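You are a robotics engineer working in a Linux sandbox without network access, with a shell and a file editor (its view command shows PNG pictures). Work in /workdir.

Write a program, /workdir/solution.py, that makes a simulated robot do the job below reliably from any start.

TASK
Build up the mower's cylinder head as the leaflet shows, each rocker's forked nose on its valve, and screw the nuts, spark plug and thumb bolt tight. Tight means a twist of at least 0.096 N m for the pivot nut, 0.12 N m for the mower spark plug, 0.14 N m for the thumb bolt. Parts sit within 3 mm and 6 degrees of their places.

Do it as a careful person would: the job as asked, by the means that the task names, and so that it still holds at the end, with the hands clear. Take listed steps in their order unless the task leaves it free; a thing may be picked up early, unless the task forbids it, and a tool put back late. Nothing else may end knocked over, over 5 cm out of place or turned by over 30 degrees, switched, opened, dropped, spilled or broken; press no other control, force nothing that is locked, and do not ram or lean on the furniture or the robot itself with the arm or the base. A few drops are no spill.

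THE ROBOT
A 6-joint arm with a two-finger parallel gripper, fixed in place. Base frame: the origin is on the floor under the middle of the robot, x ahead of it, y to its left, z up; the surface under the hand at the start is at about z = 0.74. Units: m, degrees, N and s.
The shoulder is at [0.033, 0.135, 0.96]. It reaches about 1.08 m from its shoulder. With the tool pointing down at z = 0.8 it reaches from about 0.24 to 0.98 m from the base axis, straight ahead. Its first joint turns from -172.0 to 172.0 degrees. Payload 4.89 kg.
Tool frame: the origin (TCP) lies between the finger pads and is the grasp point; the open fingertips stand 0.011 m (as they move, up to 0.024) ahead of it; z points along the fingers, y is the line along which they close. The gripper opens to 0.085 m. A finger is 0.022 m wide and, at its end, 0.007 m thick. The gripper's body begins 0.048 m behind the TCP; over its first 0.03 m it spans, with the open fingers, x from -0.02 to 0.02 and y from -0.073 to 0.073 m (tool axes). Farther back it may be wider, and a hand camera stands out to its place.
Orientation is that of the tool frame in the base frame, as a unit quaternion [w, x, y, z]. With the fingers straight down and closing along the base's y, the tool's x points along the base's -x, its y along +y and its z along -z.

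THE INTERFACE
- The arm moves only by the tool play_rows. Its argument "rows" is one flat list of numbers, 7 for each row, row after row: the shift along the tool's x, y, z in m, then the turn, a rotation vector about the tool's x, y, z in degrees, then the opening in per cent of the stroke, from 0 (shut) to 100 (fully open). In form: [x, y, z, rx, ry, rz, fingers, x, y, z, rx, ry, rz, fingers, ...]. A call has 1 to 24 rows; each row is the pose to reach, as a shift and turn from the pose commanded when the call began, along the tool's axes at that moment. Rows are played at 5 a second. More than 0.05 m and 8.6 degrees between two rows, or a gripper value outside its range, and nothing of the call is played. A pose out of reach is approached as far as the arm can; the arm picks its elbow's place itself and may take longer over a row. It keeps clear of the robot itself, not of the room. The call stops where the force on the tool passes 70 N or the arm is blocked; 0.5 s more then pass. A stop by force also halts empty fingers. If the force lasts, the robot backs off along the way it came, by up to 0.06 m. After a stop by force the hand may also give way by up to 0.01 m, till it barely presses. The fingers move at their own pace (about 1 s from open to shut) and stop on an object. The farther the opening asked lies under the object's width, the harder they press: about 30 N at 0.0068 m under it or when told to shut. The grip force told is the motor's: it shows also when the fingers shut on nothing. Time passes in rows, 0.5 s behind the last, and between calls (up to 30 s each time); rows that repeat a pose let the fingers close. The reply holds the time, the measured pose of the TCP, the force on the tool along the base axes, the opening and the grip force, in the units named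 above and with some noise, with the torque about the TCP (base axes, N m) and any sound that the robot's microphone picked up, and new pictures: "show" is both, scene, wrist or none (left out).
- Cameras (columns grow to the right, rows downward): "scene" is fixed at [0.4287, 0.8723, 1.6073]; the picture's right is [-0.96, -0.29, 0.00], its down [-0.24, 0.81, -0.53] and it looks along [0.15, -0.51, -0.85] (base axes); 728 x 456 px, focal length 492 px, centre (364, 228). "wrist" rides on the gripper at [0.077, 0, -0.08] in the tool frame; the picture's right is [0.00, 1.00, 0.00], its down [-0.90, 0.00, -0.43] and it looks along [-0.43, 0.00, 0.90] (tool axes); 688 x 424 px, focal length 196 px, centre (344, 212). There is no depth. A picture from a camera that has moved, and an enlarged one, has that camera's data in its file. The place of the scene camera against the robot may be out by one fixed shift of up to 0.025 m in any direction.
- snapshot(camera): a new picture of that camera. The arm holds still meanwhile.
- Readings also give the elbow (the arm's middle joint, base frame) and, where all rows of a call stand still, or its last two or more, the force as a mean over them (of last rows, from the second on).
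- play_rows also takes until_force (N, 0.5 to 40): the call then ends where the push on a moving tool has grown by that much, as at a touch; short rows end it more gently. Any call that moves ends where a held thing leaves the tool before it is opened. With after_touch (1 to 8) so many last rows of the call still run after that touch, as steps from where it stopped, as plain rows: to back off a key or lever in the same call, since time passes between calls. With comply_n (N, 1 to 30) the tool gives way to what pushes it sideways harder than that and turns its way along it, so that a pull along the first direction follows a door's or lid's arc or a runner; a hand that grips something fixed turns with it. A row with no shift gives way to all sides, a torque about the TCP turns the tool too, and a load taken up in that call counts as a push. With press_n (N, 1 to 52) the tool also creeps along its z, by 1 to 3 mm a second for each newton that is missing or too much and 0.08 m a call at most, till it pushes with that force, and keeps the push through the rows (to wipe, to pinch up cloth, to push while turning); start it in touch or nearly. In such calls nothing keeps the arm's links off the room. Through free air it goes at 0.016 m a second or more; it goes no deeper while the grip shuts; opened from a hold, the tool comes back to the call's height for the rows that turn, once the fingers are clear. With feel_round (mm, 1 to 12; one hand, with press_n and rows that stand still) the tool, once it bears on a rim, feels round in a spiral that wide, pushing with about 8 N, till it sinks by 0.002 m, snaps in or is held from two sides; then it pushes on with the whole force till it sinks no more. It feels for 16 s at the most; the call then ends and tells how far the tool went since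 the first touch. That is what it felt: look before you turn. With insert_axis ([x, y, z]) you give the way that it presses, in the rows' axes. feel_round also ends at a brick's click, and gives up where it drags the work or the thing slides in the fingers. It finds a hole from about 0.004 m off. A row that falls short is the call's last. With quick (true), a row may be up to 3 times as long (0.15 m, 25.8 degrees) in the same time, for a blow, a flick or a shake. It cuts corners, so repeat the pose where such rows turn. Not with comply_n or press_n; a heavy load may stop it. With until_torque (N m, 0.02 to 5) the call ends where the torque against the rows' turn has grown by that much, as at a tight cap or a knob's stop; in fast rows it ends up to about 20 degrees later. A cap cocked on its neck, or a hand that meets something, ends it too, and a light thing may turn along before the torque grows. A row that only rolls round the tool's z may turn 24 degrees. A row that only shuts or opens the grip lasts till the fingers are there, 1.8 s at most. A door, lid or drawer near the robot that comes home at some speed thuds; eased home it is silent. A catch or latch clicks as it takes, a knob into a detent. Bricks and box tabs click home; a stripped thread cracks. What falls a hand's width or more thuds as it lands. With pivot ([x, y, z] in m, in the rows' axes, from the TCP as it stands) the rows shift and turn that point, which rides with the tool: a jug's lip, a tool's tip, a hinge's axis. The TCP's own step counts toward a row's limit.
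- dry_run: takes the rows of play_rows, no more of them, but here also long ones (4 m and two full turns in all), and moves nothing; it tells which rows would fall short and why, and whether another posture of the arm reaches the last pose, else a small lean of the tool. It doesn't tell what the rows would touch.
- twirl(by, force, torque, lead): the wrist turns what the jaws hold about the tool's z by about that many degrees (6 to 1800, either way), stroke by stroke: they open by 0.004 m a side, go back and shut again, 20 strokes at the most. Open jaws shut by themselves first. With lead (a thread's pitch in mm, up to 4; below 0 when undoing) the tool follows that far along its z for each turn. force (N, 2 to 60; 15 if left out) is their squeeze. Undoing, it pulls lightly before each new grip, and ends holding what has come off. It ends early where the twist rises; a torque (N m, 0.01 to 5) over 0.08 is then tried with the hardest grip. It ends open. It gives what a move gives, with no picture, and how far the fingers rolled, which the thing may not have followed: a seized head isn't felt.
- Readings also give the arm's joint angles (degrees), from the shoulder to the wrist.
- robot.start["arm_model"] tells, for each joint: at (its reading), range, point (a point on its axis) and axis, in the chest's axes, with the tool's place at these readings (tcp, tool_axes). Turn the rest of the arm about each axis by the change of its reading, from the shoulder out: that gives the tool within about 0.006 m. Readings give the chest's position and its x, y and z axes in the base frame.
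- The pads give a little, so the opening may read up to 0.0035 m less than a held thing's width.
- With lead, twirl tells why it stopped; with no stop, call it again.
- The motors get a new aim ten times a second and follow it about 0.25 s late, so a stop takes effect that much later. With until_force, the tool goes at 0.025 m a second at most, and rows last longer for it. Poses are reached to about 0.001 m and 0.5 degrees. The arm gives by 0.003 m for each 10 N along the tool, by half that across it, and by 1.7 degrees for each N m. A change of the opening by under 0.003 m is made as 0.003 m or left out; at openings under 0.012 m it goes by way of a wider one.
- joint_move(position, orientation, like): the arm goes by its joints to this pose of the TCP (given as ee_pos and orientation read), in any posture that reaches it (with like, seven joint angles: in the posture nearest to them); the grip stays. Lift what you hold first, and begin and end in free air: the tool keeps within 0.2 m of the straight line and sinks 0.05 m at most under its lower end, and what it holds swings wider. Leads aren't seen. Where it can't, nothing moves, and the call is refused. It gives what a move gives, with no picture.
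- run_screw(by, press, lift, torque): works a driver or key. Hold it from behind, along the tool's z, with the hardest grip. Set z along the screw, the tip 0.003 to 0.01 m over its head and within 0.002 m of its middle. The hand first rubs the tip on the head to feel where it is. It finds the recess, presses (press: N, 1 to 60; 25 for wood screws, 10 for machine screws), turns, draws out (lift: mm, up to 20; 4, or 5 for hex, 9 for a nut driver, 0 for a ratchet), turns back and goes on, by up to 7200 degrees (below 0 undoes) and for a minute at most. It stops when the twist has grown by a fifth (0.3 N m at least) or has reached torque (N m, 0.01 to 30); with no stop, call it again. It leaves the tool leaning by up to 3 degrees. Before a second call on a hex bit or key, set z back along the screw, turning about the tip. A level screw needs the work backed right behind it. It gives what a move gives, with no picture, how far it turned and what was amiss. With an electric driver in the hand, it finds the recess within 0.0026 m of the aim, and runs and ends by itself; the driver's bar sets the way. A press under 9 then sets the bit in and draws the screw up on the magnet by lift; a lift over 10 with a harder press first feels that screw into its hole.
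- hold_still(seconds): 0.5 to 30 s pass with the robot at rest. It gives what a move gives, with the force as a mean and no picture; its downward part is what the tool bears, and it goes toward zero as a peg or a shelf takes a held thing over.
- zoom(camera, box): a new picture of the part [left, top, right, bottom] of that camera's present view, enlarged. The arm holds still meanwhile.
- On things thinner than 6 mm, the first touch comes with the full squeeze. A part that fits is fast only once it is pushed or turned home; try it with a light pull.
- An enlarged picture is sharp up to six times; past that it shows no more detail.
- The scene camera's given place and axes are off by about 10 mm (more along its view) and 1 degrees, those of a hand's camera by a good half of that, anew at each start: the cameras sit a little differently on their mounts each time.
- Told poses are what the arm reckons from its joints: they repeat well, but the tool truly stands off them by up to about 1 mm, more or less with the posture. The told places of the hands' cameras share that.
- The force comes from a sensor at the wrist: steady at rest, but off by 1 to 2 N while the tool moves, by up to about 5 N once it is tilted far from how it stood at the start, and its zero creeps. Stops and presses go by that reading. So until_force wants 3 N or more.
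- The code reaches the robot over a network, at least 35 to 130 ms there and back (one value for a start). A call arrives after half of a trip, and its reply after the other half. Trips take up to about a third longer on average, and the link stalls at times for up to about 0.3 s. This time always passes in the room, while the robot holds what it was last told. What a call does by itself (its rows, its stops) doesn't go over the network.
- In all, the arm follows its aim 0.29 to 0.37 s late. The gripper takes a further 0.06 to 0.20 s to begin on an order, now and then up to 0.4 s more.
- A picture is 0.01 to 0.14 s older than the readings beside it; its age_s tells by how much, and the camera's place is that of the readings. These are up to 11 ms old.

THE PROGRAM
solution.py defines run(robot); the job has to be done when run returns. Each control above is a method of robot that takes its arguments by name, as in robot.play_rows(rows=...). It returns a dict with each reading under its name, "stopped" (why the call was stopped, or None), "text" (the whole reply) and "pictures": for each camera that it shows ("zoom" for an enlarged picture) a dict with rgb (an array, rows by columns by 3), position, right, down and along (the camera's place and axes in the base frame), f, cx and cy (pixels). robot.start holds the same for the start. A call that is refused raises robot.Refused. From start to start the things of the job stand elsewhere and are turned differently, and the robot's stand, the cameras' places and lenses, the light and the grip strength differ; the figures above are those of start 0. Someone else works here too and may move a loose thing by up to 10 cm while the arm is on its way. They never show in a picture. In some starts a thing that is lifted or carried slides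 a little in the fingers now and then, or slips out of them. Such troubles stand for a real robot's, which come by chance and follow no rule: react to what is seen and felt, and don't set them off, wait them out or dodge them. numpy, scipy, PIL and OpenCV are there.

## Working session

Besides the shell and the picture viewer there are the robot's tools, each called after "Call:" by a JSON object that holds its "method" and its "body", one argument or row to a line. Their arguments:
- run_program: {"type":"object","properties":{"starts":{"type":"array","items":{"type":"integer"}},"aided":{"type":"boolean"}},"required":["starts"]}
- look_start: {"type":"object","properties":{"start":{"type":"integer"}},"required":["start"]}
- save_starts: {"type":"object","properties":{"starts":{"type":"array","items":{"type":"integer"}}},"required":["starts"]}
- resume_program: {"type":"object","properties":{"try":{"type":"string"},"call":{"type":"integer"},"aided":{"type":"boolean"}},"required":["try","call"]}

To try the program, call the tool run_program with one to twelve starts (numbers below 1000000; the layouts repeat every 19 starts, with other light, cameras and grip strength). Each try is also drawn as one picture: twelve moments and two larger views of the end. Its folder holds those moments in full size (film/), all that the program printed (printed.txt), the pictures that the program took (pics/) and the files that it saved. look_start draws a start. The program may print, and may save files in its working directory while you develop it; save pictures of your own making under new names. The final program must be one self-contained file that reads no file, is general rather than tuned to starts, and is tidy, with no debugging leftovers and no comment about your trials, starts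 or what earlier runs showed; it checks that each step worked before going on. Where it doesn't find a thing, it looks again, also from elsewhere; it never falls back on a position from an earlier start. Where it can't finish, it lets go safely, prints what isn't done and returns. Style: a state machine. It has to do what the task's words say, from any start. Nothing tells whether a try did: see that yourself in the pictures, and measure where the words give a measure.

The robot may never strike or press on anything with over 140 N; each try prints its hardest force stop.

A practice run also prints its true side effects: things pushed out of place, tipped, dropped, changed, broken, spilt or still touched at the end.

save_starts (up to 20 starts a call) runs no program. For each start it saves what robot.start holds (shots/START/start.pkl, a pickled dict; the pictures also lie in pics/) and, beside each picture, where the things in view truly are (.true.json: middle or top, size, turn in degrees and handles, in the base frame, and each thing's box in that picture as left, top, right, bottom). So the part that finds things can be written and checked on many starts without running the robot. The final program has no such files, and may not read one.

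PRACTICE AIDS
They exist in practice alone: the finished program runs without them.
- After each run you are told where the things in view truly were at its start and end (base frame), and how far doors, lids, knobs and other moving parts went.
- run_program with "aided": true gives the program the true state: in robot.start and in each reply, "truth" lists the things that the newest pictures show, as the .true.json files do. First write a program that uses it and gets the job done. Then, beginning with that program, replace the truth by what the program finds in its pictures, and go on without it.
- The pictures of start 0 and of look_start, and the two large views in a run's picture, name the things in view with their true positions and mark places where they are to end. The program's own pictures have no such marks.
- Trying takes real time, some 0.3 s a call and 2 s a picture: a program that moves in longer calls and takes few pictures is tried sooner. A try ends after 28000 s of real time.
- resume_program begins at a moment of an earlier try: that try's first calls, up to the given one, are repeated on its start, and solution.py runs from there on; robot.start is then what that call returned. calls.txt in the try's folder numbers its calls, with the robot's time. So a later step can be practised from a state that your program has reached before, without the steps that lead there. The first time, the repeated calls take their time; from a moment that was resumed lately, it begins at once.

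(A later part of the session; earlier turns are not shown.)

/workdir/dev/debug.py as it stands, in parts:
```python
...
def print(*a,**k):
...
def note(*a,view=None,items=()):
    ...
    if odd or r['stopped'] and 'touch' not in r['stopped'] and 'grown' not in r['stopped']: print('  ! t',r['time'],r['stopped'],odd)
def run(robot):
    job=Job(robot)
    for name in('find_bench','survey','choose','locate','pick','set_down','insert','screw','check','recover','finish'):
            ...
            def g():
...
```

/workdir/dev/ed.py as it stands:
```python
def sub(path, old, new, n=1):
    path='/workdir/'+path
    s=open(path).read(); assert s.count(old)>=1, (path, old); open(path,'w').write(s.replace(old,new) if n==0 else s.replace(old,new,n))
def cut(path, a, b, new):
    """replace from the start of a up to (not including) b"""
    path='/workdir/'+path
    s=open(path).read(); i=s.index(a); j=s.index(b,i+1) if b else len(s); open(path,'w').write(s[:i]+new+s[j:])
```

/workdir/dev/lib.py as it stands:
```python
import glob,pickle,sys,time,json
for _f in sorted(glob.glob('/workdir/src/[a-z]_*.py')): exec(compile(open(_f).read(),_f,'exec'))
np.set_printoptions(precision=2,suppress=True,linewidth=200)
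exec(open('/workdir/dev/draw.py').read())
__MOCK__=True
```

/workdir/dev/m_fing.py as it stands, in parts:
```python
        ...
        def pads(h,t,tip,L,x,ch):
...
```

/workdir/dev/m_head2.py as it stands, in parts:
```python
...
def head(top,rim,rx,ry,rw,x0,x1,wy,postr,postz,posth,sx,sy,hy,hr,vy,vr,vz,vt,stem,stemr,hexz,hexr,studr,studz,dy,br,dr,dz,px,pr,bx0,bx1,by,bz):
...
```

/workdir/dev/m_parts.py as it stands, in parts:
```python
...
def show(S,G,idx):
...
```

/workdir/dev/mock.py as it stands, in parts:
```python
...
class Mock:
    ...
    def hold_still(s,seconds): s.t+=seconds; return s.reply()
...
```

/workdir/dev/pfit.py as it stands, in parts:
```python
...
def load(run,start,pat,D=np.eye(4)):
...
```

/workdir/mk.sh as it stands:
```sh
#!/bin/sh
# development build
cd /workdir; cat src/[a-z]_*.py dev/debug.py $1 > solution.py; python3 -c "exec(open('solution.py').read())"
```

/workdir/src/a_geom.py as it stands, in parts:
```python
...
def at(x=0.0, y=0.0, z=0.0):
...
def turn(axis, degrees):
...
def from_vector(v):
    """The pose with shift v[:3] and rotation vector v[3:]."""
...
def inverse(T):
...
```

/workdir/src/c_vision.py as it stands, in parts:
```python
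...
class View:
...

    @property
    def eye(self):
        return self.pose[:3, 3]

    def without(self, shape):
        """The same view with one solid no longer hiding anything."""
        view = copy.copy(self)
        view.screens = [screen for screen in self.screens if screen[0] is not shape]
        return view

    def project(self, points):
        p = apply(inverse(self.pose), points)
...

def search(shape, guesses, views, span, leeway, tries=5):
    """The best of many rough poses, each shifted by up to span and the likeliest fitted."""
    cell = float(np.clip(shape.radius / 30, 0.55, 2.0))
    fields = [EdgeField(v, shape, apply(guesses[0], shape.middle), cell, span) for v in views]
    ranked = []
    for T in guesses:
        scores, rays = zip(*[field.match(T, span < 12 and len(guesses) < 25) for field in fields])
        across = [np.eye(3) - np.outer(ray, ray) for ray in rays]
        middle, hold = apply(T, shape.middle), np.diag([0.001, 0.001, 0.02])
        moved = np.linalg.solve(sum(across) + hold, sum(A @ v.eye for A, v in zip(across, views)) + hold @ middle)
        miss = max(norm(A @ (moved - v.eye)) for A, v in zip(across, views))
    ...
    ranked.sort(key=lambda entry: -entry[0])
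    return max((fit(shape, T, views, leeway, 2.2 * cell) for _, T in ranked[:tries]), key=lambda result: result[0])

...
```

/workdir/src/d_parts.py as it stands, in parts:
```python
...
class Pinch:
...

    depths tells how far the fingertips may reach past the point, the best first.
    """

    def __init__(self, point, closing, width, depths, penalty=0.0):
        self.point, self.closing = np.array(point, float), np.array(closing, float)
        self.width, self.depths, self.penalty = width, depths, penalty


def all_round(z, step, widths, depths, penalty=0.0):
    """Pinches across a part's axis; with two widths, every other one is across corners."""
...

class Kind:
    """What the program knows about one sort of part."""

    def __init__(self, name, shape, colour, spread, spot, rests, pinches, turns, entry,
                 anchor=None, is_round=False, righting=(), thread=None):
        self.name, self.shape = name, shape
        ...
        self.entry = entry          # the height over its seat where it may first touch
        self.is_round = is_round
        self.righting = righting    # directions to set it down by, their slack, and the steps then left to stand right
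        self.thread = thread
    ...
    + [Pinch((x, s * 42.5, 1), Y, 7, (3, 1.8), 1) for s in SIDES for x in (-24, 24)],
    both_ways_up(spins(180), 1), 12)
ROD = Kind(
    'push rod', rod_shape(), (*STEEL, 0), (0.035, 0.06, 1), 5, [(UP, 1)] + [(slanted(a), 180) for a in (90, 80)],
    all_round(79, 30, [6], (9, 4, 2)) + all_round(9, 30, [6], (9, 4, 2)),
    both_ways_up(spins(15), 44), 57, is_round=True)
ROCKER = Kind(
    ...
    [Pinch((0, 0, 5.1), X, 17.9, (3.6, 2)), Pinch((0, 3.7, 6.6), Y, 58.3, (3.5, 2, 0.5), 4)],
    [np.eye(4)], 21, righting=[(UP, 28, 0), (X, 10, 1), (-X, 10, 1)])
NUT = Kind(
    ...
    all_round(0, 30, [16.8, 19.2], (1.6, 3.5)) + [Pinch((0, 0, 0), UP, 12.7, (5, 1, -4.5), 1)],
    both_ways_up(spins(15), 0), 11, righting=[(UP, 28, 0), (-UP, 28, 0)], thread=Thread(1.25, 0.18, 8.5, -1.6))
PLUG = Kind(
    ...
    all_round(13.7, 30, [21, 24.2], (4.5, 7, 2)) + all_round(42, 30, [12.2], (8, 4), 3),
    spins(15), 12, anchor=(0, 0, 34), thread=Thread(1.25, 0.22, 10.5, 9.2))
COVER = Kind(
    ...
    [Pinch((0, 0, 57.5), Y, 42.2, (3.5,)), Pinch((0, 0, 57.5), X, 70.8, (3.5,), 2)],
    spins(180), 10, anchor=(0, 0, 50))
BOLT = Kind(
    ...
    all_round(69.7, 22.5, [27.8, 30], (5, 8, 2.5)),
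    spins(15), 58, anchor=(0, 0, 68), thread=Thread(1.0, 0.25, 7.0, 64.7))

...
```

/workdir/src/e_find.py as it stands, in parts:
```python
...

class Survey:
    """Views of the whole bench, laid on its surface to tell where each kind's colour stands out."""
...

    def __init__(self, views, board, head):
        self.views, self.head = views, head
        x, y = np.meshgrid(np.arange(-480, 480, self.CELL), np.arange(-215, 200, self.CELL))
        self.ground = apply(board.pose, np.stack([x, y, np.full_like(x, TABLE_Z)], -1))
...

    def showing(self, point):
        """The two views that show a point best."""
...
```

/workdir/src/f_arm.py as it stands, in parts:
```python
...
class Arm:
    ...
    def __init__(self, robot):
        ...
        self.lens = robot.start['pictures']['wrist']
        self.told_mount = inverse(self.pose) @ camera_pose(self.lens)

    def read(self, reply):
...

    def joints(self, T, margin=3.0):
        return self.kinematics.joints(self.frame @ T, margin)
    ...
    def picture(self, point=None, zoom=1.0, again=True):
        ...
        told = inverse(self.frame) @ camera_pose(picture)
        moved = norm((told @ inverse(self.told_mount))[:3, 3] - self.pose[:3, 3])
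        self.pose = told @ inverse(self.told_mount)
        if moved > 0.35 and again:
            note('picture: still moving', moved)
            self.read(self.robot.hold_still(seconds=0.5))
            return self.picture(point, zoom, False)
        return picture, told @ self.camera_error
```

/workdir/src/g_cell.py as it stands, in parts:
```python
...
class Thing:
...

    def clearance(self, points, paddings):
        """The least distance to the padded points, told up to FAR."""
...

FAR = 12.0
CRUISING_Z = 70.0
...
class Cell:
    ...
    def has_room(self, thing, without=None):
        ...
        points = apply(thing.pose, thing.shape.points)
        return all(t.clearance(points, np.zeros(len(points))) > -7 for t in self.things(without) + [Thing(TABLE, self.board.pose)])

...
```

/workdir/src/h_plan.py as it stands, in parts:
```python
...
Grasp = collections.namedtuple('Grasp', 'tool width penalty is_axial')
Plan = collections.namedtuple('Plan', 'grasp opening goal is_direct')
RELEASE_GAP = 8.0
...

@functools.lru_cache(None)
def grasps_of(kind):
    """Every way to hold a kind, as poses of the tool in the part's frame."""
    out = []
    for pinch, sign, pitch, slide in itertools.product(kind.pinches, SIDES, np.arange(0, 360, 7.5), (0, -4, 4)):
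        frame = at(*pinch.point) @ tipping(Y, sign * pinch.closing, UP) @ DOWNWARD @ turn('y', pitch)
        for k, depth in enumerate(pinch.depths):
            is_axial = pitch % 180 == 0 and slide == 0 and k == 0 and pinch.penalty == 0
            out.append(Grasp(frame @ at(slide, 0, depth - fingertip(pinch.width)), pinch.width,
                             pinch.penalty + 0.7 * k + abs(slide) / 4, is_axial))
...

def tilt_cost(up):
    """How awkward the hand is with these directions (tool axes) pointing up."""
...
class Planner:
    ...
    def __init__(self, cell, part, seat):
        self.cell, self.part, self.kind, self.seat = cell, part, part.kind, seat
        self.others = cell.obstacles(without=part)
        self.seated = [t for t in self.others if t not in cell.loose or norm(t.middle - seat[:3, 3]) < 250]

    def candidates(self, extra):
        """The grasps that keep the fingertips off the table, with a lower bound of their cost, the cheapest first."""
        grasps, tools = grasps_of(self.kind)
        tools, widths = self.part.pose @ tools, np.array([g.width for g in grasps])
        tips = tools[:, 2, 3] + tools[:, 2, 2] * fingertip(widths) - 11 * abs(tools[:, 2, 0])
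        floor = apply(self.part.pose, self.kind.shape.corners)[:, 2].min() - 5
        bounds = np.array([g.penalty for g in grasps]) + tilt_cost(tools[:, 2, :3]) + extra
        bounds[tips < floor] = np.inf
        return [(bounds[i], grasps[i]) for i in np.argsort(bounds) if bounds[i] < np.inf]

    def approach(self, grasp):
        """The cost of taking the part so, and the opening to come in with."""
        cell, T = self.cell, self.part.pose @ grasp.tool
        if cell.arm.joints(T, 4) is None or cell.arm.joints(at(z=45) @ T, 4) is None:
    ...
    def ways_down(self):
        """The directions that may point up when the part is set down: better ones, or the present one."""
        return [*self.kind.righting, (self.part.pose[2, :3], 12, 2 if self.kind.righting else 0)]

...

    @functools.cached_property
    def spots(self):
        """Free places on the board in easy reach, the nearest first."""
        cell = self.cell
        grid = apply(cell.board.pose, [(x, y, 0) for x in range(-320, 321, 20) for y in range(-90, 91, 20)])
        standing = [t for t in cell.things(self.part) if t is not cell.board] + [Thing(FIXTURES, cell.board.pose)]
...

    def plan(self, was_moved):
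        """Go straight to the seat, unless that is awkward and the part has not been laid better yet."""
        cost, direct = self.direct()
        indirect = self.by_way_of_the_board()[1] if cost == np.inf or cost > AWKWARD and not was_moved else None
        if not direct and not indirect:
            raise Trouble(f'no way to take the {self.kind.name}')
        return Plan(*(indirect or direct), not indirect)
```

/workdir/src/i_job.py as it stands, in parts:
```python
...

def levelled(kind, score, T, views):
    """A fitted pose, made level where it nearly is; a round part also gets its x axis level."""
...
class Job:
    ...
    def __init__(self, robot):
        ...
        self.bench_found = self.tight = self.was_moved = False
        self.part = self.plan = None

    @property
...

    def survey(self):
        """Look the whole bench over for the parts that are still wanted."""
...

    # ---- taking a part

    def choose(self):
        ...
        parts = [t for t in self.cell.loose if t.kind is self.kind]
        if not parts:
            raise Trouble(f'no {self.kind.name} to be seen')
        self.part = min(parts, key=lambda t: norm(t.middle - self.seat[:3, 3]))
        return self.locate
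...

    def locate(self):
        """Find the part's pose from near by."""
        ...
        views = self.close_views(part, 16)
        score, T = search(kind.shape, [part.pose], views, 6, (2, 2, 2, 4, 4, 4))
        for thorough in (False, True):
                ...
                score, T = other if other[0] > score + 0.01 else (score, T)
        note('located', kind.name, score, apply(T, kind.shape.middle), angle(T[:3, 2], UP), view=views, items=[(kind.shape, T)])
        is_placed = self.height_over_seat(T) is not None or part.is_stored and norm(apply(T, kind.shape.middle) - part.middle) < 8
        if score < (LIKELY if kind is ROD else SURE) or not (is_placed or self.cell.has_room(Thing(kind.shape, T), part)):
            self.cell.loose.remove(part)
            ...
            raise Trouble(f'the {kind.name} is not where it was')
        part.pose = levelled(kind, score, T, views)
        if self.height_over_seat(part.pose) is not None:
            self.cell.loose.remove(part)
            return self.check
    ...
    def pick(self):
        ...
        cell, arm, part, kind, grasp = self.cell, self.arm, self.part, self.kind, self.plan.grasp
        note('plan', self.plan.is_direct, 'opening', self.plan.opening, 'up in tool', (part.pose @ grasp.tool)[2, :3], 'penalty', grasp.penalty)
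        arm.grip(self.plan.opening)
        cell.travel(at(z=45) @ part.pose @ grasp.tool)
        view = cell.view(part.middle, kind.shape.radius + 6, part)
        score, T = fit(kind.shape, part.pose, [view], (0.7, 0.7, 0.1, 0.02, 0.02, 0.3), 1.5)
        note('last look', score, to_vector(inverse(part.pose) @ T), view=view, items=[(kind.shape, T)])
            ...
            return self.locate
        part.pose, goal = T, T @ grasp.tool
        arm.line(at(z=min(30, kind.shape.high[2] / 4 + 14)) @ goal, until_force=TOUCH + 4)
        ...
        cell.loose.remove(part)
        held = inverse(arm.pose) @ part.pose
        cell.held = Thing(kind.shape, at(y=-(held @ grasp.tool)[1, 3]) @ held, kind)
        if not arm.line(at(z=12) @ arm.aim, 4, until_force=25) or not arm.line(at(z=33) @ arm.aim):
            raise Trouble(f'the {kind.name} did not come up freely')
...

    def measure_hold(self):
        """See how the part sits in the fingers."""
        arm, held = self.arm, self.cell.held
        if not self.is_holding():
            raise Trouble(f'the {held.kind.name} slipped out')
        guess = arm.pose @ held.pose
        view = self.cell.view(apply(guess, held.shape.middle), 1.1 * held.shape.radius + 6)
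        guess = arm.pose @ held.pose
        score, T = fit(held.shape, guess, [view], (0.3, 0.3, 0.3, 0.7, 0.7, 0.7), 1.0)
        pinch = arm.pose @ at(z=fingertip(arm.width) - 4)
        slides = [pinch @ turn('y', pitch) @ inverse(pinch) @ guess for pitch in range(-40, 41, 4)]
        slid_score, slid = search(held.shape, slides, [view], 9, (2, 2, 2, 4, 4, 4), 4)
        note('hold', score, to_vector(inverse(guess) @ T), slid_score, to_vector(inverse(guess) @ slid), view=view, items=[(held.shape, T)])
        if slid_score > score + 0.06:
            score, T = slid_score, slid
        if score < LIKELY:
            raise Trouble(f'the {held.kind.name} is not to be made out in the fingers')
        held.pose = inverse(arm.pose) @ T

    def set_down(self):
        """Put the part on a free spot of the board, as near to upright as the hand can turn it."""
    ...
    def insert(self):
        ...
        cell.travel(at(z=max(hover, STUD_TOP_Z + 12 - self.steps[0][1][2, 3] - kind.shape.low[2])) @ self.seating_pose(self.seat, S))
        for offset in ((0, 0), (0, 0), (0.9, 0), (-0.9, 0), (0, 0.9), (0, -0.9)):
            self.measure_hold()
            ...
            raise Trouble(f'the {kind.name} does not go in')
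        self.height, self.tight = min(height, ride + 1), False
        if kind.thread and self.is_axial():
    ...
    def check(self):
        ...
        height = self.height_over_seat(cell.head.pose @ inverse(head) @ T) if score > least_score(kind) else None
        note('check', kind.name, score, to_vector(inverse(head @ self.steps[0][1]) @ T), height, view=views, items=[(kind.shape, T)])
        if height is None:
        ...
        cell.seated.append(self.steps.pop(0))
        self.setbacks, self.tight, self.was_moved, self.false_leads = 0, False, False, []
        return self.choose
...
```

```bash
cd /workdir && python3 - <<'E'
exec(open('/workdir/dev/ed.py').read())
# A: mean told mount
sub('src/f_arm.py',"""        self.told_mount = inverse(self.pose) @ camera_pose(self.lens)
""","""        self.told_mounts = [inverse(self.pose) @ camera_pose(self.lens)]
""")
cut('src/f_arm.py',"    @property\n    def mount(self):","    def joints","""    @property
    def told_mount(self):
        \"\"\"The camera's pose on the tool as the robot tells it, with the rounding evened out.\"\"\"
        first = self.told_mounts[0]
        return first @ from_vector(np.mean([to_vector(inverse(first) @ T) for T in self.told_mounts], 0))

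    @functools.cached_property
    def mount(self):
        return self.told_mount @ self.camera_error

""")
sub('src/f_arm.py',"    @functools.cached_property\n    def mount(self):\n        return self.told_mount @ self.camera_error\n\n","    @property\n    def mount(self):\n        return self.told_mounts[0] @ self.camera_error\n\n")
cut('src/f_arm.py',"        moved = norm((told @","        return picture, told","""        pose = told @ inverse(self.told_mount)
        if norm(pose[:3, 3] - self.pose[:3, 3]) < 0.8:
            self.told_mounts.append(inverse(self.pose) @ told)
        elif again:
            note('picture: still moving', norm(pose[:3, 3] - self.pose[:3, 3]))
            self.read(self.robot.hold_still(seconds=0.5))
            return self.picture(point, zoom, False)
        self.pose = pose
""")
# views in another frame; search hold
sub('src/c_vision.py',"    def project(self, points):","""    def seen_from(self, T):
        \"\"\"The same view with T as the origin of its frame.\"\"\"
        view = copy.copy(self)
        view.pose = inverse(T) @ self.pose
        view.screens = [(shape, inverse(T) @ pose, margin) for shape, pose, margin in self.screens]
        return view

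    def project(self, points):""")
sub('src/c_vision.py',"def search(shape, guesses, views, span, leeway, tries=5):\n    \"\"\"The best of many rough poses, each shifted by up to span and the likeliest fitted.\"\"\"",
 "def search(shape, guesses, views, span, leeway, tries=5, hold=(0.001, 0.001, 0.02)):\n    \"\"\"The best of many rough poses, each shifted by up to span and the likeliest fitted.\n\n    hold tells how strongly the shift is held back along each axis.\n    \"\"\"")
sub('src/c_vision.py',"        middle, hold = apply(T, shape.middle), np.diag([0.001, 0.001, 0.02])\n","        middle = apply(T, shape.middle)\n")
sub('src/c_vision.py',"    ranked = []\n    for T in guesses:","    ranked, hold = [], np.diag(hold)\n    for T in guesses:")
sub('src/c_vision.py',"leeway, 2.2 * cell) for _, T","leeway, min(2.2 * cell, span)) for _, T")
# Thing.distances
cut('src/g_cell.py',"    def clearance(self, points, paddings):","FAR = 12.0","""    def distances(self, points, paddings=0.0):
        \"\"\"The distance to each of the padded points, told up to FAR.\"\"\"
        local, out = apply(inverse(self.pose), points), np.full(len(points), np.inf)
        near = np.maximum(self.shape.low - local, local - self.shape.high).max(1) < paddings + FAR
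        out[near] = self.shape.distance(local[near])
        return np.minimum(out - paddings, FAR)

    def clearance(self, points, paddings=0.0):
        return self.distances(points, paddings).min()


""")
sub('src/g_cell.py',"t.clearance(points, np.zeros(len(points))) > -7","t.clearance(points) > -7")
# F: planner
sub('src/d_parts.py',"""    depths tells how far the fingertips may reach past the point, the best first.
    \"\"\"

    def __init__(self, point, closing, width, depths, penalty=0.0):
        self.point, self.closing = np.array(point, float), np.array(closing, float)
        self.width, self.depths, self.penalty = width, depths, penalty
""","""    depths tells how far the fingertips may reach past the point, the best first, and slides how
    far off the middle of the pads the point may lie.
    \"\"\"

    def __init__(self, point, closing, width, depths, penalty=0.0, slides=(4,)):
        self.point, self.closing = np.array(point, float), np.array(closing, float)
        self.width, self.depths, self.penalty = width, depths, penalty
        self.slides = [0] + [s * slide for slide in slides for s in SIDES]
""")
cut('src/d_parts.py',"def all_round(","class Kind","""def all_round(z, step, widths, depths, penalty=0.0, slides=(4,)):
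    \"\"\"Pinches across a part's axis; with two widths, every other one is across corners.\"\"\"
    return [Pinch((0, 0, z), turn('z', yaw)[:3, 0], widths[k % len(widths)], depths, penalty + 1.5 * (k % len(widths)), slides)
            for k, yaw in enumerate(np.arange(0, 180, step))]


""")
sub('src/d_parts.py',"all_round(79, 30, [6], (9, 4, 2)) + all_round(9, 30, [6], (9, 4, 2)),","[pinch for z in (79, 9) for pinch in all_round(z, 30, [6], (9, 4, 1.5), 0, (4, 9.2))],")
sub('src/h_plan.py',"""    for pinch, sign, pitch, slide in itertools.product(kind.pinches, SIDES, np.arange(0, 360, 7.5), (0, -4, 4)):""","""    for pinch, sign, pitch in itertools.product(kind.pinches, SIDES, np.arange(0, 360, 7.5)):""")
sub('src/h_plan.py',"        for k, depth in enumerate(pinch.depths):","        for slide, (k, depth) in itertools.product(pinch.slides, enumerate(pinch.depths)):")
cut('src/h_plan.py',"    def candidates(self, extra):","    def approach","""    def candidates(self, extra):
        \"\"\"The grasps with room for the fingertips and the camera, each with a lower bound of its cost, the cheapest first.\"\"\"
        grasps, tools = grasps_of(self.kind)
        tools = self.part.pose @ tools
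        bounds = np.array([g.penalty for g in grasps]) + tilt_cost(tools[:, 2, :3]) + extra
        order = np.argsort(bounds)[:np.isfinite(bounds).sum()]
        probes = np.array([outermost(grasps[i].width) for i in order]).reshape(len(order), 14, 3)
        probes = probes @ tools[order, :3, :3].transpose(0, 2, 1) + tools[order, None, :3, 3]
        room = np.min([t.distances(probes.reshape(-1, 3)) for t in self.others], 0).reshape(len(order), 14).min(1)
        return [(bounds[i], grasps[i]) for i in order[room > -0.6]]

""")
sub('src/h_plan.py',"def tilt_cost(up):",'''@functools.lru_cache(None)
def outermost(width):
    """A few points of the hand that are the first to touch, as it closes on a part of some width."""
    tips = [(x, s * y, fingertip(opening)) for x in (-11, 11) for s in SIDES
            for y, opening in ((width / 2, width), (width / 2 + 10, width + 7))]
    return tips + [(x, s * 16, z) for s in SIDES for x, z in ((102, -70), (102, -116), (-70, -68))]


def tilt_cost(up):''')
E
python3 dev/t_plan.py 0 1 | grep -v plug
```

```text
layout 0
  gasket     direct cost 2.21 pen 0.7 w 7 open 21 tcp [ 46.5 -26.7  22.4] pick [-15   0] put [-15   0] room 2.6 2.4 3.0s
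  push rod   direct cost 0.01 pen 0.0 w 6 open 20 tcp [-0.  -0.  93.9] pick [3 0] put [0 0] room 11.4 5.2 0.4s
  push rod   direct cost 0.01 pen 0.0 w 6 open 20 tcp [-0.  -0.  93.9] pick [3 0] put [0 0] room 12.0 5.2 0.2s
  rocker     direct cost 0.25 pen 0.0 w 17.9 open 32 tcp [-0.  -0.  25.4] pick [0 0] put [0 0] room 2.0 7.2 0.2s
  rocker     direct cost 0.25 pen 0.0 w 17.9 open 32 tcp [-0.  -0.  25.4] pick [0 0] put [0 0] room 2.0 7.2 0.0s
   nut NO PLAN
  nut        direct cost 0.00 pen 0.0 w 16.8 open 31 tcp [-0.  -0.  22.3] pick [0 0] put [0 0] room 5.2 5.6 0.1s
  cover      direct cost 0.08 pen 0.0 w 42.2 open 56 tcp [ 0.  -0.  75.9] pick [0 0] put [0 0] room 12.0 12.0 0.2s
  thumb bolt board cost 1.96 pen 1.4 w 27.8 open 42 tcp [-20.9   0.   69.7] pick [-2  0] put [-3  0] room 1.0 11.9 1.1s
layout 1
  gasket     direct cost 2.20 pen 0.7 w 7 open 21 tcp [-46.5  26.7  22.4] pick [-15   0] put [-15   0] room 2.6 2.4 3.0s
  push rod   direct cost 0.01 pen 0.0 w 6 open 20 tcp [-0.  -0.  93.9] pick [3 0] put [0 0] room 11.4 5.2 0.1s
  push rod   direct cost 0.01 pen 0.0 w 6 open 20 tcp [-0.  -0.  93.9] pick [3 0] put [0 0] room 12.0 5.2 0.1s
  rocker     board cost 20.46 pen 5.4 w 58.3 open 72 tcp [-11.3   3.7  -8.1] pick [-35   0] put [50  0] room 2.5 1.8 0.3s
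  rocker     direct cost 0.24 pen 0.0 w 17.9 open 32 tcp [-0.  -0.  25.4] pick [0 0] put [0 0] room 2.0 7.2 0.1s
  nut        board cost 26.02 pen 2.0 w 12.7 open 27 tcp [-19.  -4.   0.] pick [0 0] put [0 0] room 3.5 3.5 0.2s
  nut        board cost 4.67 pen 1.5 w 19.2 open 33 tcp [-17.7   0.  -13.6] pick [37  0] put [-33   0] room 1.1 1.9 0.2s
  cover      direct cost 0.11 pen 0.0 w 42.2 open 56 tcp [ 0.  -0.  75.9] pick [0 0] put [0 0] room 12.0 12.0 0.0s
  thumb bolt board cost 1.67 pen 0.0 w 27.8 open 42 tcp [-15.9   0.   60.5] pick [40  0] put [37  0] room 2.6 4.3 1.5s
```

```bash
cd /workdir && cat > /tmp/p.py <<'E'
exec(open('/workdir/dev/lib.py').read()); exec(open('/workdir/dev/debug.py').read()); exec(open('/workdir/dev/mock.py').read())
KIND=dict(gasket=GASKET,rod=ROD,rocker=ROCKER,nut=NUT,plug=PLUG,cover=COVER,bolt=BOLT)
for L in range(19):
    tr={t['name']:t for c in('scene','wrist') for t in json.load(open(f'/workdir/shots/{L}/pics/000_{c}.true.json'))['things']}
    g=tr['cover gasket']; B=at(*(1000*np.array(g['centre'])))@turn('z',g['yaw'])@at(250,-35,-10)
    for n,t in tr.items():
        if 'leaflet' in n: print(L,apply(inverse(B),1000*np.array(t['centre'])),t['size'],t['yaw']-g['yaw'],t['tilt'])
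m=Mock(0); cell=Cell(m); cell.arm.shift_frame(m.B)
cell.loose=[Thing(KIND[b.name].shape,inverse(m.B)@b.T,KIND[b.name]) for b in m.bodies if b.name in('nut','cover','bolt','plug')]
cell.seated=STEPS[:5]
part=[t for t in cell.loose if t.kind is NUT and t.middle[1]>100][0]; P=Planner(cell,part,cell.head.pose@STEPS[5][1])
C=P.candidates(P.leans(grasps_of(NUT)[1])[0]); print(len(C))
for b,g in C[:14]:
    T=part.pose@g.tool
    print(round(b,2),g.width,T[:3,3],T[:3,0],P.approach(g),np.round([cell.clearance(T,g.width+7,[o]) for o in P.others[:5]+[part]],1))
E
python3 /tmp/p.py
```

```text
35
4.68 19.2 [-37.  148.   18.6] [-0.1  -0.99 -0.  ] (inf, 0) [ 7.1 12.  12.   0.5 -9.6  3. ]
4.93 19.2 [-38.35 135.15  14.91] [0.07 0.7  0.71] (inf, 0) [  2.5  12.   12.   -0.7 -33.6   3. ]
5.23 19.2 [-36.89 149.05  18.93] [-0.1  -0.99 -0.13] (inf, 0) [ 6.2 12.  12.   3.8 -4.2  3. ]
5.32 19.2 [-36.7  150.89  18.41] [-0.1  -0.99  0.13] (inf, 0) [ 5.6  5.4 12.   0.4 -3.6  3. ]
5.38 19.2 [-37.  148.   16.7] [-0.1  -0.99 -0.  ] (inf, 0) [ 5.2 12.  12.   0.5 -9.6  3. ]
5.68 19.2 [-36.58 151.98  18.6 ] [-0.1  -0.99 -0.  ] (inf, 0) [ 7.1 12.  12.   4.5 -8.4  3. ]
6.02 19.2 [-36.72 150.64  16.52] [-0.1  -0.99  0.13] (inf, 0) [ 3.8  4.5 12.   0.2 -2.8  3.3]
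6.32 19.2 [-36.28 154.83  17.89] [-0.1  -0.99  0.13] (inf, 0) [ 5.1  1.8 12.   4.4 -4.1  3. ]
6.38 19.2 [-36.58 151.98  16.7 ] [-0.1  -0.99 -0.  ] (inf, 0) [ 5.2 12.  12.   4.5 -8.4  3. ]
7.02 19.2 [-36.31 154.59  16.  ] [-0.1  -0.99  0.13] (inf, 0) [ 3.2  1.  12.   4.1 -2.8  3.2]
7.02 19.2 [-36.86 149.3   17.05] [0.1  0.99 0.13] (inf, 0) [ 4.3  9.4 12.   3.8 -4.2  3.3]
26.4 12.7 [-37.   148.    24.83] [-0.99  0.1  -0.  ] (inf, 0) [12.  12.  12.   1.  -3.8  3.7]
26.4 12.7 [-37.   148.    24.83] [ 0.99 -0.1  -0.  ] (inf, 0) [12.  12.  12.   1.  -3.8  3.7]
26.46 12.7 [-33.3  147.61  24.58] [-0.99  0.1   0.13] (inf, 0) [11.5 12.  12.  -0.5 -5.8  3.7]
```

```bash
cd /workdir && python3 - <<'E'
exec(open('/workdir/dev/ed.py').read())
sub('src/h_plan.py',"'grasp opening goal is_direct')","'grasp opening askew is_direct')")
sub('src/h_plan.py',"        self.others = cell.obstacles(without=part)\n","        self.pose = part.pose\n        self.others = cell.obstacles(without=part)\n")
sub('src/h_plan.py',"tools = self.part.pose @ tools","tools = self.pose @ tools")
sub('src/h_plan.py',"self.cell, self.part.pose @ grasp.tool","self.cell, self.pose @ grasp.tool")
sub('src/h_plan.py',"(self.part.pose[2, :3], 12,","(self.pose[2, :3], 12,")
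cut('src/h_plan.py',"    def plan(self, was_moved):",None,'''    def plan(self, was_moved):
        """Go straight to the seat, unless that is awkward and the part has not been laid better yet.

        In a tight place the hand comes in a little askew, and the part follows as the fingers close.
        """
        middle = at(*self.part.middle)
        for tilt in [np.eye(4)] + [turn(axis, s * degrees) for degrees in (8, 16) for axis in 'xyz' for s in SIDES]:
            self.pose = middle @ tilt @ inverse(middle) @ self.part.pose
            cost, direct = self.direct()
            indirect = self.by_way_of_the_board()[1] if cost == np.inf or cost > AWKWARD and not was_moved else None
            if direct or indirect:
                return Plan(*(indirect or direct)[:2], inverse(self.part.pose) @ self.pose, not indirect)
        raise Trouble(f'no way to take the {self.kind.name}')
''')
cut('src/i_job.py',"        note('plan', self.plan.is_direct","        view = cell.view(part.middle","""        tool = self.plan.askew @ grasp.tool
        note('plan', self.plan.is_direct, 'opening', self.plan.opening, 'up in tool', (part.pose @ tool)[2, :3], 'penalty', grasp.penalty, 'askew', to_vector(self.plan.askew)[3:])
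        arm.grip(self.plan.opening)
        cell.travel(at(z=45) @ part.pose @ tool)
""")
sub('src/i_job.py',"part.pose, goal = T, T @ grasp.tool","part.pose, goal = T, T @ tool")
sub('src/i_job.py',"held = inverse(arm.pose) @ part.pose\n","held = inverse(arm.pose) @ part.pose @ self.plan.askew\n")
# B: in-hand fit in the tool frame
cut('src/i_job.py',"    def measure_hold(self):","    def set_down",'''    def measure_hold(self):
        """See how the part sits in the fingers; it can only have slid and turned along the pads."""
        arm, held = self.arm, self.cell.held
        if not self.is_holding():
            raise Trouble(f'the {held.kind.name} slipped out')
        views = [self.cell.view(apply(arm.pose, held.middle), 1.1 * held.shape.radius + 6).seen_from(arm.pose)]
        give = 0.03 if held.kind is ROD else 0.3
        score, T = fit(held.shape, held.pose, views, (0.3, give, 0.3, 2 * give, 0.7, 2 * give), 1.0)
        pinch = at(z=fingertip(arm.width) - 4)
        slides = [pinch @ turn('y', pitch) @ inverse(pinch) @ held.pose for pitch in range(-40, 41, 4)]
        slid_score, slid = search(held.shape, slides, views, 9, (2, give, 2, 5 * give, 4, 5 * give), 5, (0.02, 1000, 0.002))
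        note('hold', score, to_vector(T @ inverse(held.pose))[3:], apply(T, held.shape.middle) - held.middle, slid_score, to_vector(slid @ inverse(held.pose))[3:], apply(slid, held.shape.middle) - held.middle, view=views, items=[(held.shape, T)])
        if slid_score > score + 0.08:
            score, T = slid_score, slid
        if score < least_score(held.kind):
            raise Trouble(f'the {held.kind.name} is not to be made out in the fingers')
        held.pose = T
        note_truth(self, held.kind, arm.pose @ T)

''')
sub('src/i_job.py',"""        cell.held = Thing(kind.shape, at(y=-(held @ grasp.tool)[1, 3]) @ held, kind)
""","""        cell.held = Thing(kind.shape, between_pads(held, grasp), kind)
""")
sub('src/i_job.py',"def levelled(",'''def between_pads(T, grasp):
    """A part's pose in the tool frame, once the pads have centred it and set it square."""
    closing = T[:3, :3] @ grasp.tool[:3, 1]
    pinch = apply(T @ grasp.tool, (0, 0, fingertip(grasp.width) - 4))
    return at(*(pinch * (1, 0, 1))) @ tipping(closing, Y) @ at(*-pinch) @ T


def levelled(''')
# insertion
cut('src/i_job.py',"        for offset in ((0, 0), (0, 0), (0.9","        self.height, self.tight = min","""        for offset in ((0, 0), (0, 0), (1, 0), (-1, 0), (0, 0.7), (0, -0.7), (2, 0), (-2, 0)):
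            self.measure_hold()
            seat = self.measure_head() @ self.steps[0][1]
            if kind is NUT and not self.is_axial():
                return self.set_down
            goal = self.seating_pose(seat, S)
            goal = at(*(turn('z', heading(goal[:3, 1]) - 90)[:2, :2] @ offset * kind.play)) @ goal
            arm.line(at(z=hover) @ goal, until_force=TOUCH + 4)
            arm.settle(at(z=hover) @ goal)
            arm.line(at(z=ride - hover - 3) @ arm.aim, 3, until_force=TOUCH)
            note('lowered', arm.pose[2, 3] - goal[2, 3], 'ride', ride, arm.pose[:2, 3] - goal[:2, 3], arm.force)
            self.measure_hold()
            e = inverse(seat) @ arm.pose @ cell.held.pose @ inverse(S)
            height = e[2, 3]
            note('  now at', e[:3, 3], angle(e[:3, 2], UP))
            if height < kind.caught and angle(e[:3, 2], UP) < (3 if kind in (GASKET, COVER) else 7):
                break
            arm.line(at(z=hover + goal[2, 3] - arm.aim[2, 3]) @ arm.aim, 10)
        else:
            raise Trouble(f'the {kind.name} does not go in')
""")
sub('src/d_parts.py',"rests, pinches, turns, entry,\n","rests, pinches, turns, entry, caught, play,\n")
sub('src/d_parts.py',"        self.is_round = is_round\n","        self.caught = caught        # the height under which its seat guides it\n        self.play = play            # the step between tries at finding the seat\n        self.is_round = is_round\n")
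sub('src/d_parts.py',"both_ways_up(spins(180), 1), 12)","both_ways_up(spins(180), 1), 12, 3, 0.9)")
sub('src/d_parts.py',"44), 57, is_round","44), 57, 30, 2.0, is_round")
sub('src/d_parts.py',"[np.eye(4)], 21, righting","[np.eye(4)], 21, 3, 0.9, righting")
sub('src/d_parts.py',"spins(15), 0), 11, righting","spins(15), 0), 11, 10.8, 0.7, righting")
sub('src/d_parts.py',"spins(15), 12, anchor","spins(15), 12, 13.5, 0.9, anchor")
sub('src/d_parts.py',"spins(180), 10, anchor","spins(180), 10, 3, 0.9, anchor")
sub('src/d_parts.py',"spins(15), 58, anchor","spins(15), 58, 10, 1.2, anchor")
# locate
cut('src/i_job.py',"        score, T = search(kind.shape, [part.pose], views, 6","        note('located'","""        score, T = self.make_out(part, views)
""")
sub('src/i_job.py',"    def locate(self):",'''    def make_out(self, part, views):
        """The score and the pose of a part that is near where it was last seen."""
        kind, best = part.kind, (0.0, part.pose)
        if part.is_stored:
            best = fit(kind.shape, part.pose, views, (0.3, 0.3, 0.03 if kind is ROD else 0.5, 0.5, 0.5, 3), 1.0 if kind is ROD else 2.5)
            if best[0] > least_score(kind) + 0.1 * (kind is not ROD):
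                return best
        if kind is ROD:
            middle = at(*part.middle)
            guesses = [middle @ turn('z', yaw) @ inverse(middle) @ part.pose for yaw in range(-9, 10, 3)]
            return search(kind.shape, guesses, views, 8, (2, 2, 0.5, 1, 1, 3), hold=(0.001, 0.001, 1))
        best = search(kind.shape, [part.pose], views, 6, (2, 2, 2, 4, 4, 4))
        for thorough in (False, True):
            if best[0] < 0.5 or not thorough:
                other = recognise(kind, apply(part.pose, kind.anchor), views, 14, thorough)
                best = other if other[0] > best[0] + 0.01 else best
        return best

    def locate(self):''')
sub('src/i_job.py',"if score < (LIKELY if kind is ROD else SURE) or not","if score < (least_score(kind) if kind is ROD else SURE) or not")
sub('src/i_job.py',"        part.pose = levelled(kind, score, T, views)\n","        part.pose = levelled(kind, score, T, views)\n        note_truth(self, kind, part.pose)\n")
sub('src/i_job.py',"(0.7, 0.7, 0.1, 0.02, 0.02, 0.3), 1.5)","(0.1, 0.1, 0.02, 0.02, 0.02, 0.3) if kind is ROD else (0.7, 0.7, 0.1, 0.02, 0.02, 0.3), 1.5)")
sub('src/i_job.py',"        note('check'","        note_truth(self, kind, T)\n        note('check'")
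# truth notes
sub('dev/debug.py',"def run(robot):\n    job=Job(robot)","""TRUTH={}
NAMES={'gasket':'gasket','push rod':'push rod','rocker':'rocker','nut':'nut','spark plug':'plug','cover':'valve cover','thumb bolt':'bolt'}
def note_truth(job,kind,T):
    tr=[t for t in TRUTH.get('last',[]) if NAMES[kind.name] in t['name']]
    if tr:
        F=job.arm.frame; mid=apply(T,kind.shape.middle); t=min(tr,key=lambda t:norm(apply(inverse(F),1000*np.array(t['centre']))-mid))
        note('    truth - mine',(apply(inverse(F),1000*np.array(t['centre']))-mid).round(1),'tilt',t['tilt'],round(angle(T[:3,2],UP)),'yaw',round(wrap(t['yaw']-heading((F@T)[:3,0]))))
class Spy:
    def __init__(s,r): s.r=r
    def __getattr__(s,n):
        f=getattr(s.r,n)
        if n not in('zoom','snapshot'): return f
        def g(**k):
            r=f(**k); TRUTH['last']=r.get('truth') or []; return r
        return g
def run(robot):
    job=Job(Spy(robot))""")
s=open('/workdir/dev/t_plan.py').read()
s=s.replace("        if d:\n","        if not d:\n            try: pl=P.plan(False); d=(pl.grasp,pl.opening,np.eye(4)); way=f'askew {to_vector(pl.askew)[3:].round()}'\n            except Trouble: pass\n        if d:\n")
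open('/workdir/dev/t_plan.py','w').write(s)
E
python3 dev/t_plan.py 0 | grep nut
```

```text
  nut        askew [-0.  8. -1.] cost inf pen 2.4 w 12.7 open 27 tcp [-28.5  -0.   -0. ] pick [0 0] put [180   0] room -4.6 -inf 0.7s
  nut        direct cost 0.00 pen 0.0 w 16.8 open 31 tcp [-0.  -0.  22.3] pick [0 0] put [0 0] room 5.2 5.6 0.1s
```

```bash
cd /workdir && python3 - <<'E'
exec(open('/workdir/dev/ed.py').read())
sub('src/e_find.py',"class Survey:",'''def novelty(view, earlier):
    """How surely each pixel differs from an earlier picture taken from the same place, or else from its surroundings."""
    if earlier is None:
        before = tints(cv2.medianBlur(view.rgb, 25))
    else:
        pixels = np.float32([(0.2, 0.3), (0.8, 0.3), (0.8, 0.8), (0.2, 0.8)] * view.size)
        ground = [view.eye - view.eye[2] / ray[2] * ray for ray in map(view.ray, pixels)]
        warp = cv2.getPerspectiveTransform(np.float32(earlier.project(ground)), pixels)
        before = cv2.warpPerspective(tints(earlier.soft), warp, view.rgb.shape[1::-1], borderMode=cv2.BORDER_REPLICATE)
    now, near = tints(view.soft), np.ones((3, 3))
    now -= np.median(now - before, (0, 1))
    excess = np.maximum(0, np.maximum(now - cv2.dilate(before, near), cv2.erode(before, near) - now))
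    return np.float32(1 - np.exp(-((excess / (0.06, 0.1, 0.3)) ** 2).sum(-1)))


class Survey:''')
sub('src/e_find.py',"""    def __init__(self, views, board, head):
        self.views, self.head = views, head
""","""    def __init__(self, views, earlier, board, head):
        self.views, self.earlier, self.board = views, earlier, board
""")
sub('src/e_find.py',"    def showing(self, point):",'''    def rod_leads(self):
        """The poses in which a rod may lie, the likeliest first.  It mirrors what is round it and has no colour to go by."""
        points, total, count = self.ground + 3 * UP, 0.0, 0.3
        for v, earlier, seen in zip(self.views, self.earlier or itertools.repeat(None), self.seen):
            if earlier is None:
                seen = seen & (points[..., 2] < 5)
            else:
                seen = seen & earlier.unhidden(points.reshape(-1, 3)).reshape(seen.shape)
            total, count = total + seen * v.sample(novelty(v, earlier), v.project(points)), count + seen
        near, yaws = np.stack(np.meshgrid(*[np.arange(-30, 31) * self.CELL] * 2), -1), range(0, 180, 4)
        matches = []
        for yaw in yaws:
            along, across = np.abs(np.moveaxis(near @ turn('z', yaw)[:2, :2], -1, 0))
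            strip = np.exp(-0.5 * (across / 2) ** 2)
            rod, beyond, beside = strip * (along < 44), strip * (abs(along - 60) < 12), (abs(across - 10) < 3) * (along < 44)
            kernel = rod / rod.sum() - 0.8 * beyond / beyond.sum() - beside / beside.sum()
            matches.append(cv2.filter2D(np.float32(total / count), -1, np.float32(kernel)))
        promise, best = np.max(matches, 0), np.argmax(matches, 0)
        peaks = (promise == cv2.dilate(promise, np.ones((15, 15)))) & (promise > 0.17)
        return [(p, placed(self.board.pose, point) @ turn('z', yaws[k]) @ turn('y', 90) @ at(z=-44))
                for p, point, k in sorted(zip(promise[peaks], points[peaks], best[peaks]), key=lambda lead: -lead[0])]

    def finds(self, kind, taken):
        """What may be parts of a kind, apart from the things already known: score, pose and the views of each."""
        for promise, lead in (self.rod_leads()[:4] if kind is ROD else self.leads(kind)[:24]):
            point = apply(lead, kind.shape.middle) if kind is ROD else lead
            views = self.showing(point)
            if views and not any(t.distances(point[None])[0] < 4 for t in taken):
                if kind is ROD:
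                    score, T = recognise_rod(lead, views)
                    note('rod lead', promise, point, score)
                    yield (score > 0.25) * (0.2 + promise), T, views
                else:
                    yield *recognise(kind, point, views, kind.spot + 4), views

    def showing(self, point):''')
open('/workdir/src/e_find.py','a').write('''

def recognise_rod(guess, views):
    """The score and the pose of a rod; any long edge looks like one, so it is sought close to the guess alone."""
    middle = at(*apply(guess, ROD.shape.middle))
    guesses = [middle @ turn('z', yaw) @ inverse(middle) @ guess for yaw in range(-6, 7, 2)]
    return search(ROD.shape, guesses, views, 5, (1, 1, 1, 1, 1, 3), hold=(0.001, 0.001, 0.1))
''')
cut('src/i_job.py',"            middle = at(*part.middle)\n            guesses","        best = search(kind.shape, [part.pose]","            return recognise_rod(part.pose, views)\n")
cut('src/i_job.py',"    def survey(self):","    # ---- taking a part",'''    def bench_views(self, stagger):
        """Pictures that cover the bench, and the stations they were taken from."""
        cell, views, stations = self.cell, [], []
        for k, x in enumerate((-330, -110, 110, 330)):
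            for y in (-90, 100)[::1 if k % 2 else -1]:
                point = apply(cell.board.pose, (x + stagger, y, 0))
                targets = point + np.array([(dx, dy, 8) for dx in (-90, -45, 0, 45, 90) for dy in (-45, 0, 45)])
                targets = targets[cell.head.distances(targets) > 0]
                views.append(cell.look(point, 170, 310, targets=targets, liked=pointing(90 + 2 * stagger, 15)))
                stations.append((self.arm.aim, point))
        return views, stations

    def survey(self):
        """Look the whole bench over for the parts that are still wanted: as at first, then from other places."""
        cell = self.cell
        self.arm.grip(FULL_OPENING)
        cell.loose = [t for t in cell.loose if t.is_stored or t.kind is COVER]
        stagger, earlier = (0, 35, 0, -35)[self.surveys % 4], None
        self.surveys += 1
        if self.first_views and not stagger:
            views, earlier = [], self.first_views
            for T, point in self.stations:
                cell.travel(T)
                views.append(cell.view(point, 170))
        else:
            views, stations = self.bench_views(stagger)
            if not self.first_views:
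                self.first_views, self.stations, self.surveys = views, stations, 0
        cell.board.pose = fit(BOARD, cell.board.pose, views, (3, 3, 0.02, 0.002, 0.002, 1), 4)[1]
        cell.loose = [t for t in cell.loose if t.is_stored]
        note('survey', view=views)
        survey = Survey([v.without(COVER.shape) for v in views], earlier, cell.board, cell.head)
        for kind in (COVER, GASKET, BOLT, ROCKER, PLUG, NUT, ROD):
            self.pick_out(kind, survey)
        return self.choose

    def pick_out(self, kind, survey):
        """Add the likeliest parts of a kind to the loose things."""
        cell, found = self.cell, []
        wanted = sum(k is kind for k, _ in self.steps) - sum(t.kind is kind for t in cell.loose)
        for score, T, views in survey.finds(kind, cell.loose) if wanted > 0 else []:
            thing = Thing(kind.shape, T, kind)
            known = [t.middle for _, t, _ in found] + [p for k, p in self.false_leads if k is kind]
            if score > LIKELY and all(norm(thing.middle - p) > 12 for p in known) and cell.has_room(thing):
                found.append((score - 0.1 * (len(views) == 1), thing, views))
            if sum(entry[0] > 0.66 for entry in found) >= wanted:
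                break
        for score, thing, views in sorted(found, key=lambda entry: -entry[0])[:wanted]:
            if kind is not ROD and (len(views) == 1 or angle(*[v.eye - thing.middle for v in views]) < 15):
                views = views + [cell.look(thing.middle, kind.shape.radius + 35, 260, views)]
                score, thing.pose = recognise(kind, apply(thing.pose, kind.anchor), views, 16)
            note('surveyed', kind.name, score, thing.middle, angle(thing.pose[:3, 2], UP))
            cell.loose.append(thing)

''')
sub('src/i_job.py',"        self.part = self.plan = None\n","        self.part = self.plan = self.first_views = self.stations = None\n")
sub('src/i_job.py',"        self.setbacks, self.tight, self.was_moved, self.false_leads = 0, False, False, []","        self.setbacks, self.surveys, self.tight, self.was_moved, self.false_leads = 0, 0, False, False, []")
sub('src/i_job.py',"""        if not parts:
            raise Trouble(f'no {self.kind.name} to be seen')
""","""        if not parts:
            return self.check
""")
E
./mk.sh && timeout 550 python3 dev/t_mock.py 0 -q; grep -v "hold\|head\|last look\|gripped\|surveyed\|twirl" v/mock_0.txt | cut -c1-140 | sed -n 30,70p
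```

```text
0 ok [] 99s calls 371 pics 143 ['locate: no free way for the arm'] ['COLLISION bolt-board -2.1', 'COLLISION hand-plug -1.4']
  . check rocker 0.84 [ 0.03  0.3   0.03  0.2  -0.1  -0.05] 0.03 #43
done: rocker
[choose] rocker
  . located rocker 0.84 [-341.99  -35.      6.06] 0.15 #45
  . plan True opening 31.9 up in tool [-0. -0. -1.] penalty 0.0 askew [0. 0. 0.]
  . lowered 0.55 ride 0.0 [-0.04 -0.04] [0. 0. 0.]
  .   now at [-0.03 -0.15  0.61] 0.03
  . check rocker 0.85 [ 0.    0.17  0.02  0.13  0.   -0.04] 0.02 #52
done: rocker
[choose] nut
  . located nut 0.88 [-32.98 141.99  -3.67] 89.99 #54
  . plan False opening 26.7 up in tool [ 0.01  0.14 -0.99] penalty 2.4 askew [-0.    7.96  0.82]
  . set down 0.13 up in tool [-0.  0. -1.] up in part [ 1.    0.01 -0.02]
   [mock] nut set down, fell 0.4 up [-1.  0. -0.]
  . located nut 0.79 [184.61  83.39   8.33] 89.97 #58
  . plan False opening 33.2 up in tool [-0.38 -0.   -0.92] penalty 1.5 askew [0. 0. 0.]
  . set down -0.16 up in tool [ 0.79  0.   -0.61] up in part [0.26 0.   0.97]
   [mock] nut set down, fell 3.6 up [ 0. -0. -1.]
locate: no free way for the arm
[recover] nut
[survey] nut
  . survey #62
[choose] nut
  . located nut 0.9 [-120.01 -110.97    6.03] 0.12 #70
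  . plan True opening 30.8 up in tool [ 0. -0. -1.] penalty 0.0 askew [0. 0. 0.]
  . lowered 8.85 ride 8.5 [ 0.08 -0.09] [0. 0. 0.]
  .   now at [ 0.05 -0.07  8.81] 0.17
  . check nut 0.84 [ 0.01  0.02  0.03 -0.01  0.26 15.02] 0.03 #80
done: nut
[choose] nut
  . located nut 0.88 [ 83.97 -95.99   6.38] 0.07 #82
  . plan True opening 30.8 up in tool [-0.  0. -1.] penalty 0.0 askew [0. 0. 0.]
  . lowered 8.62 ride 8.5 [-0.01 -0.11] [0. 0. 0.]
  .   now at [ 0.01 -0.05  8.63] 0.18
  . check nut 0.84 [-0.03  0.02  0.04 -0.05  0.22 14.89] 0.04 #92
done: nut
[choose] spark plug
  . located spark plug 0.79 [269.01 -96.    54.04] 0.02 #94
  . plan True opening 35 up in tool [ 0.  0. -1.] penalty 0.0 askew [0. 0. 0.]
  . lowered 10.49 ride 10.5 [-0.07  0.08] [0. 0. 0.]
  .   now at [-0.11  0.12 10.49] 0.12
```

```bash
cd /workdir
(nohup python3 dev/t_mock.py 1 3 7 8 11 14 -q > v/mock_all.txt 2>&1 &)
```

```text
(no output)
```

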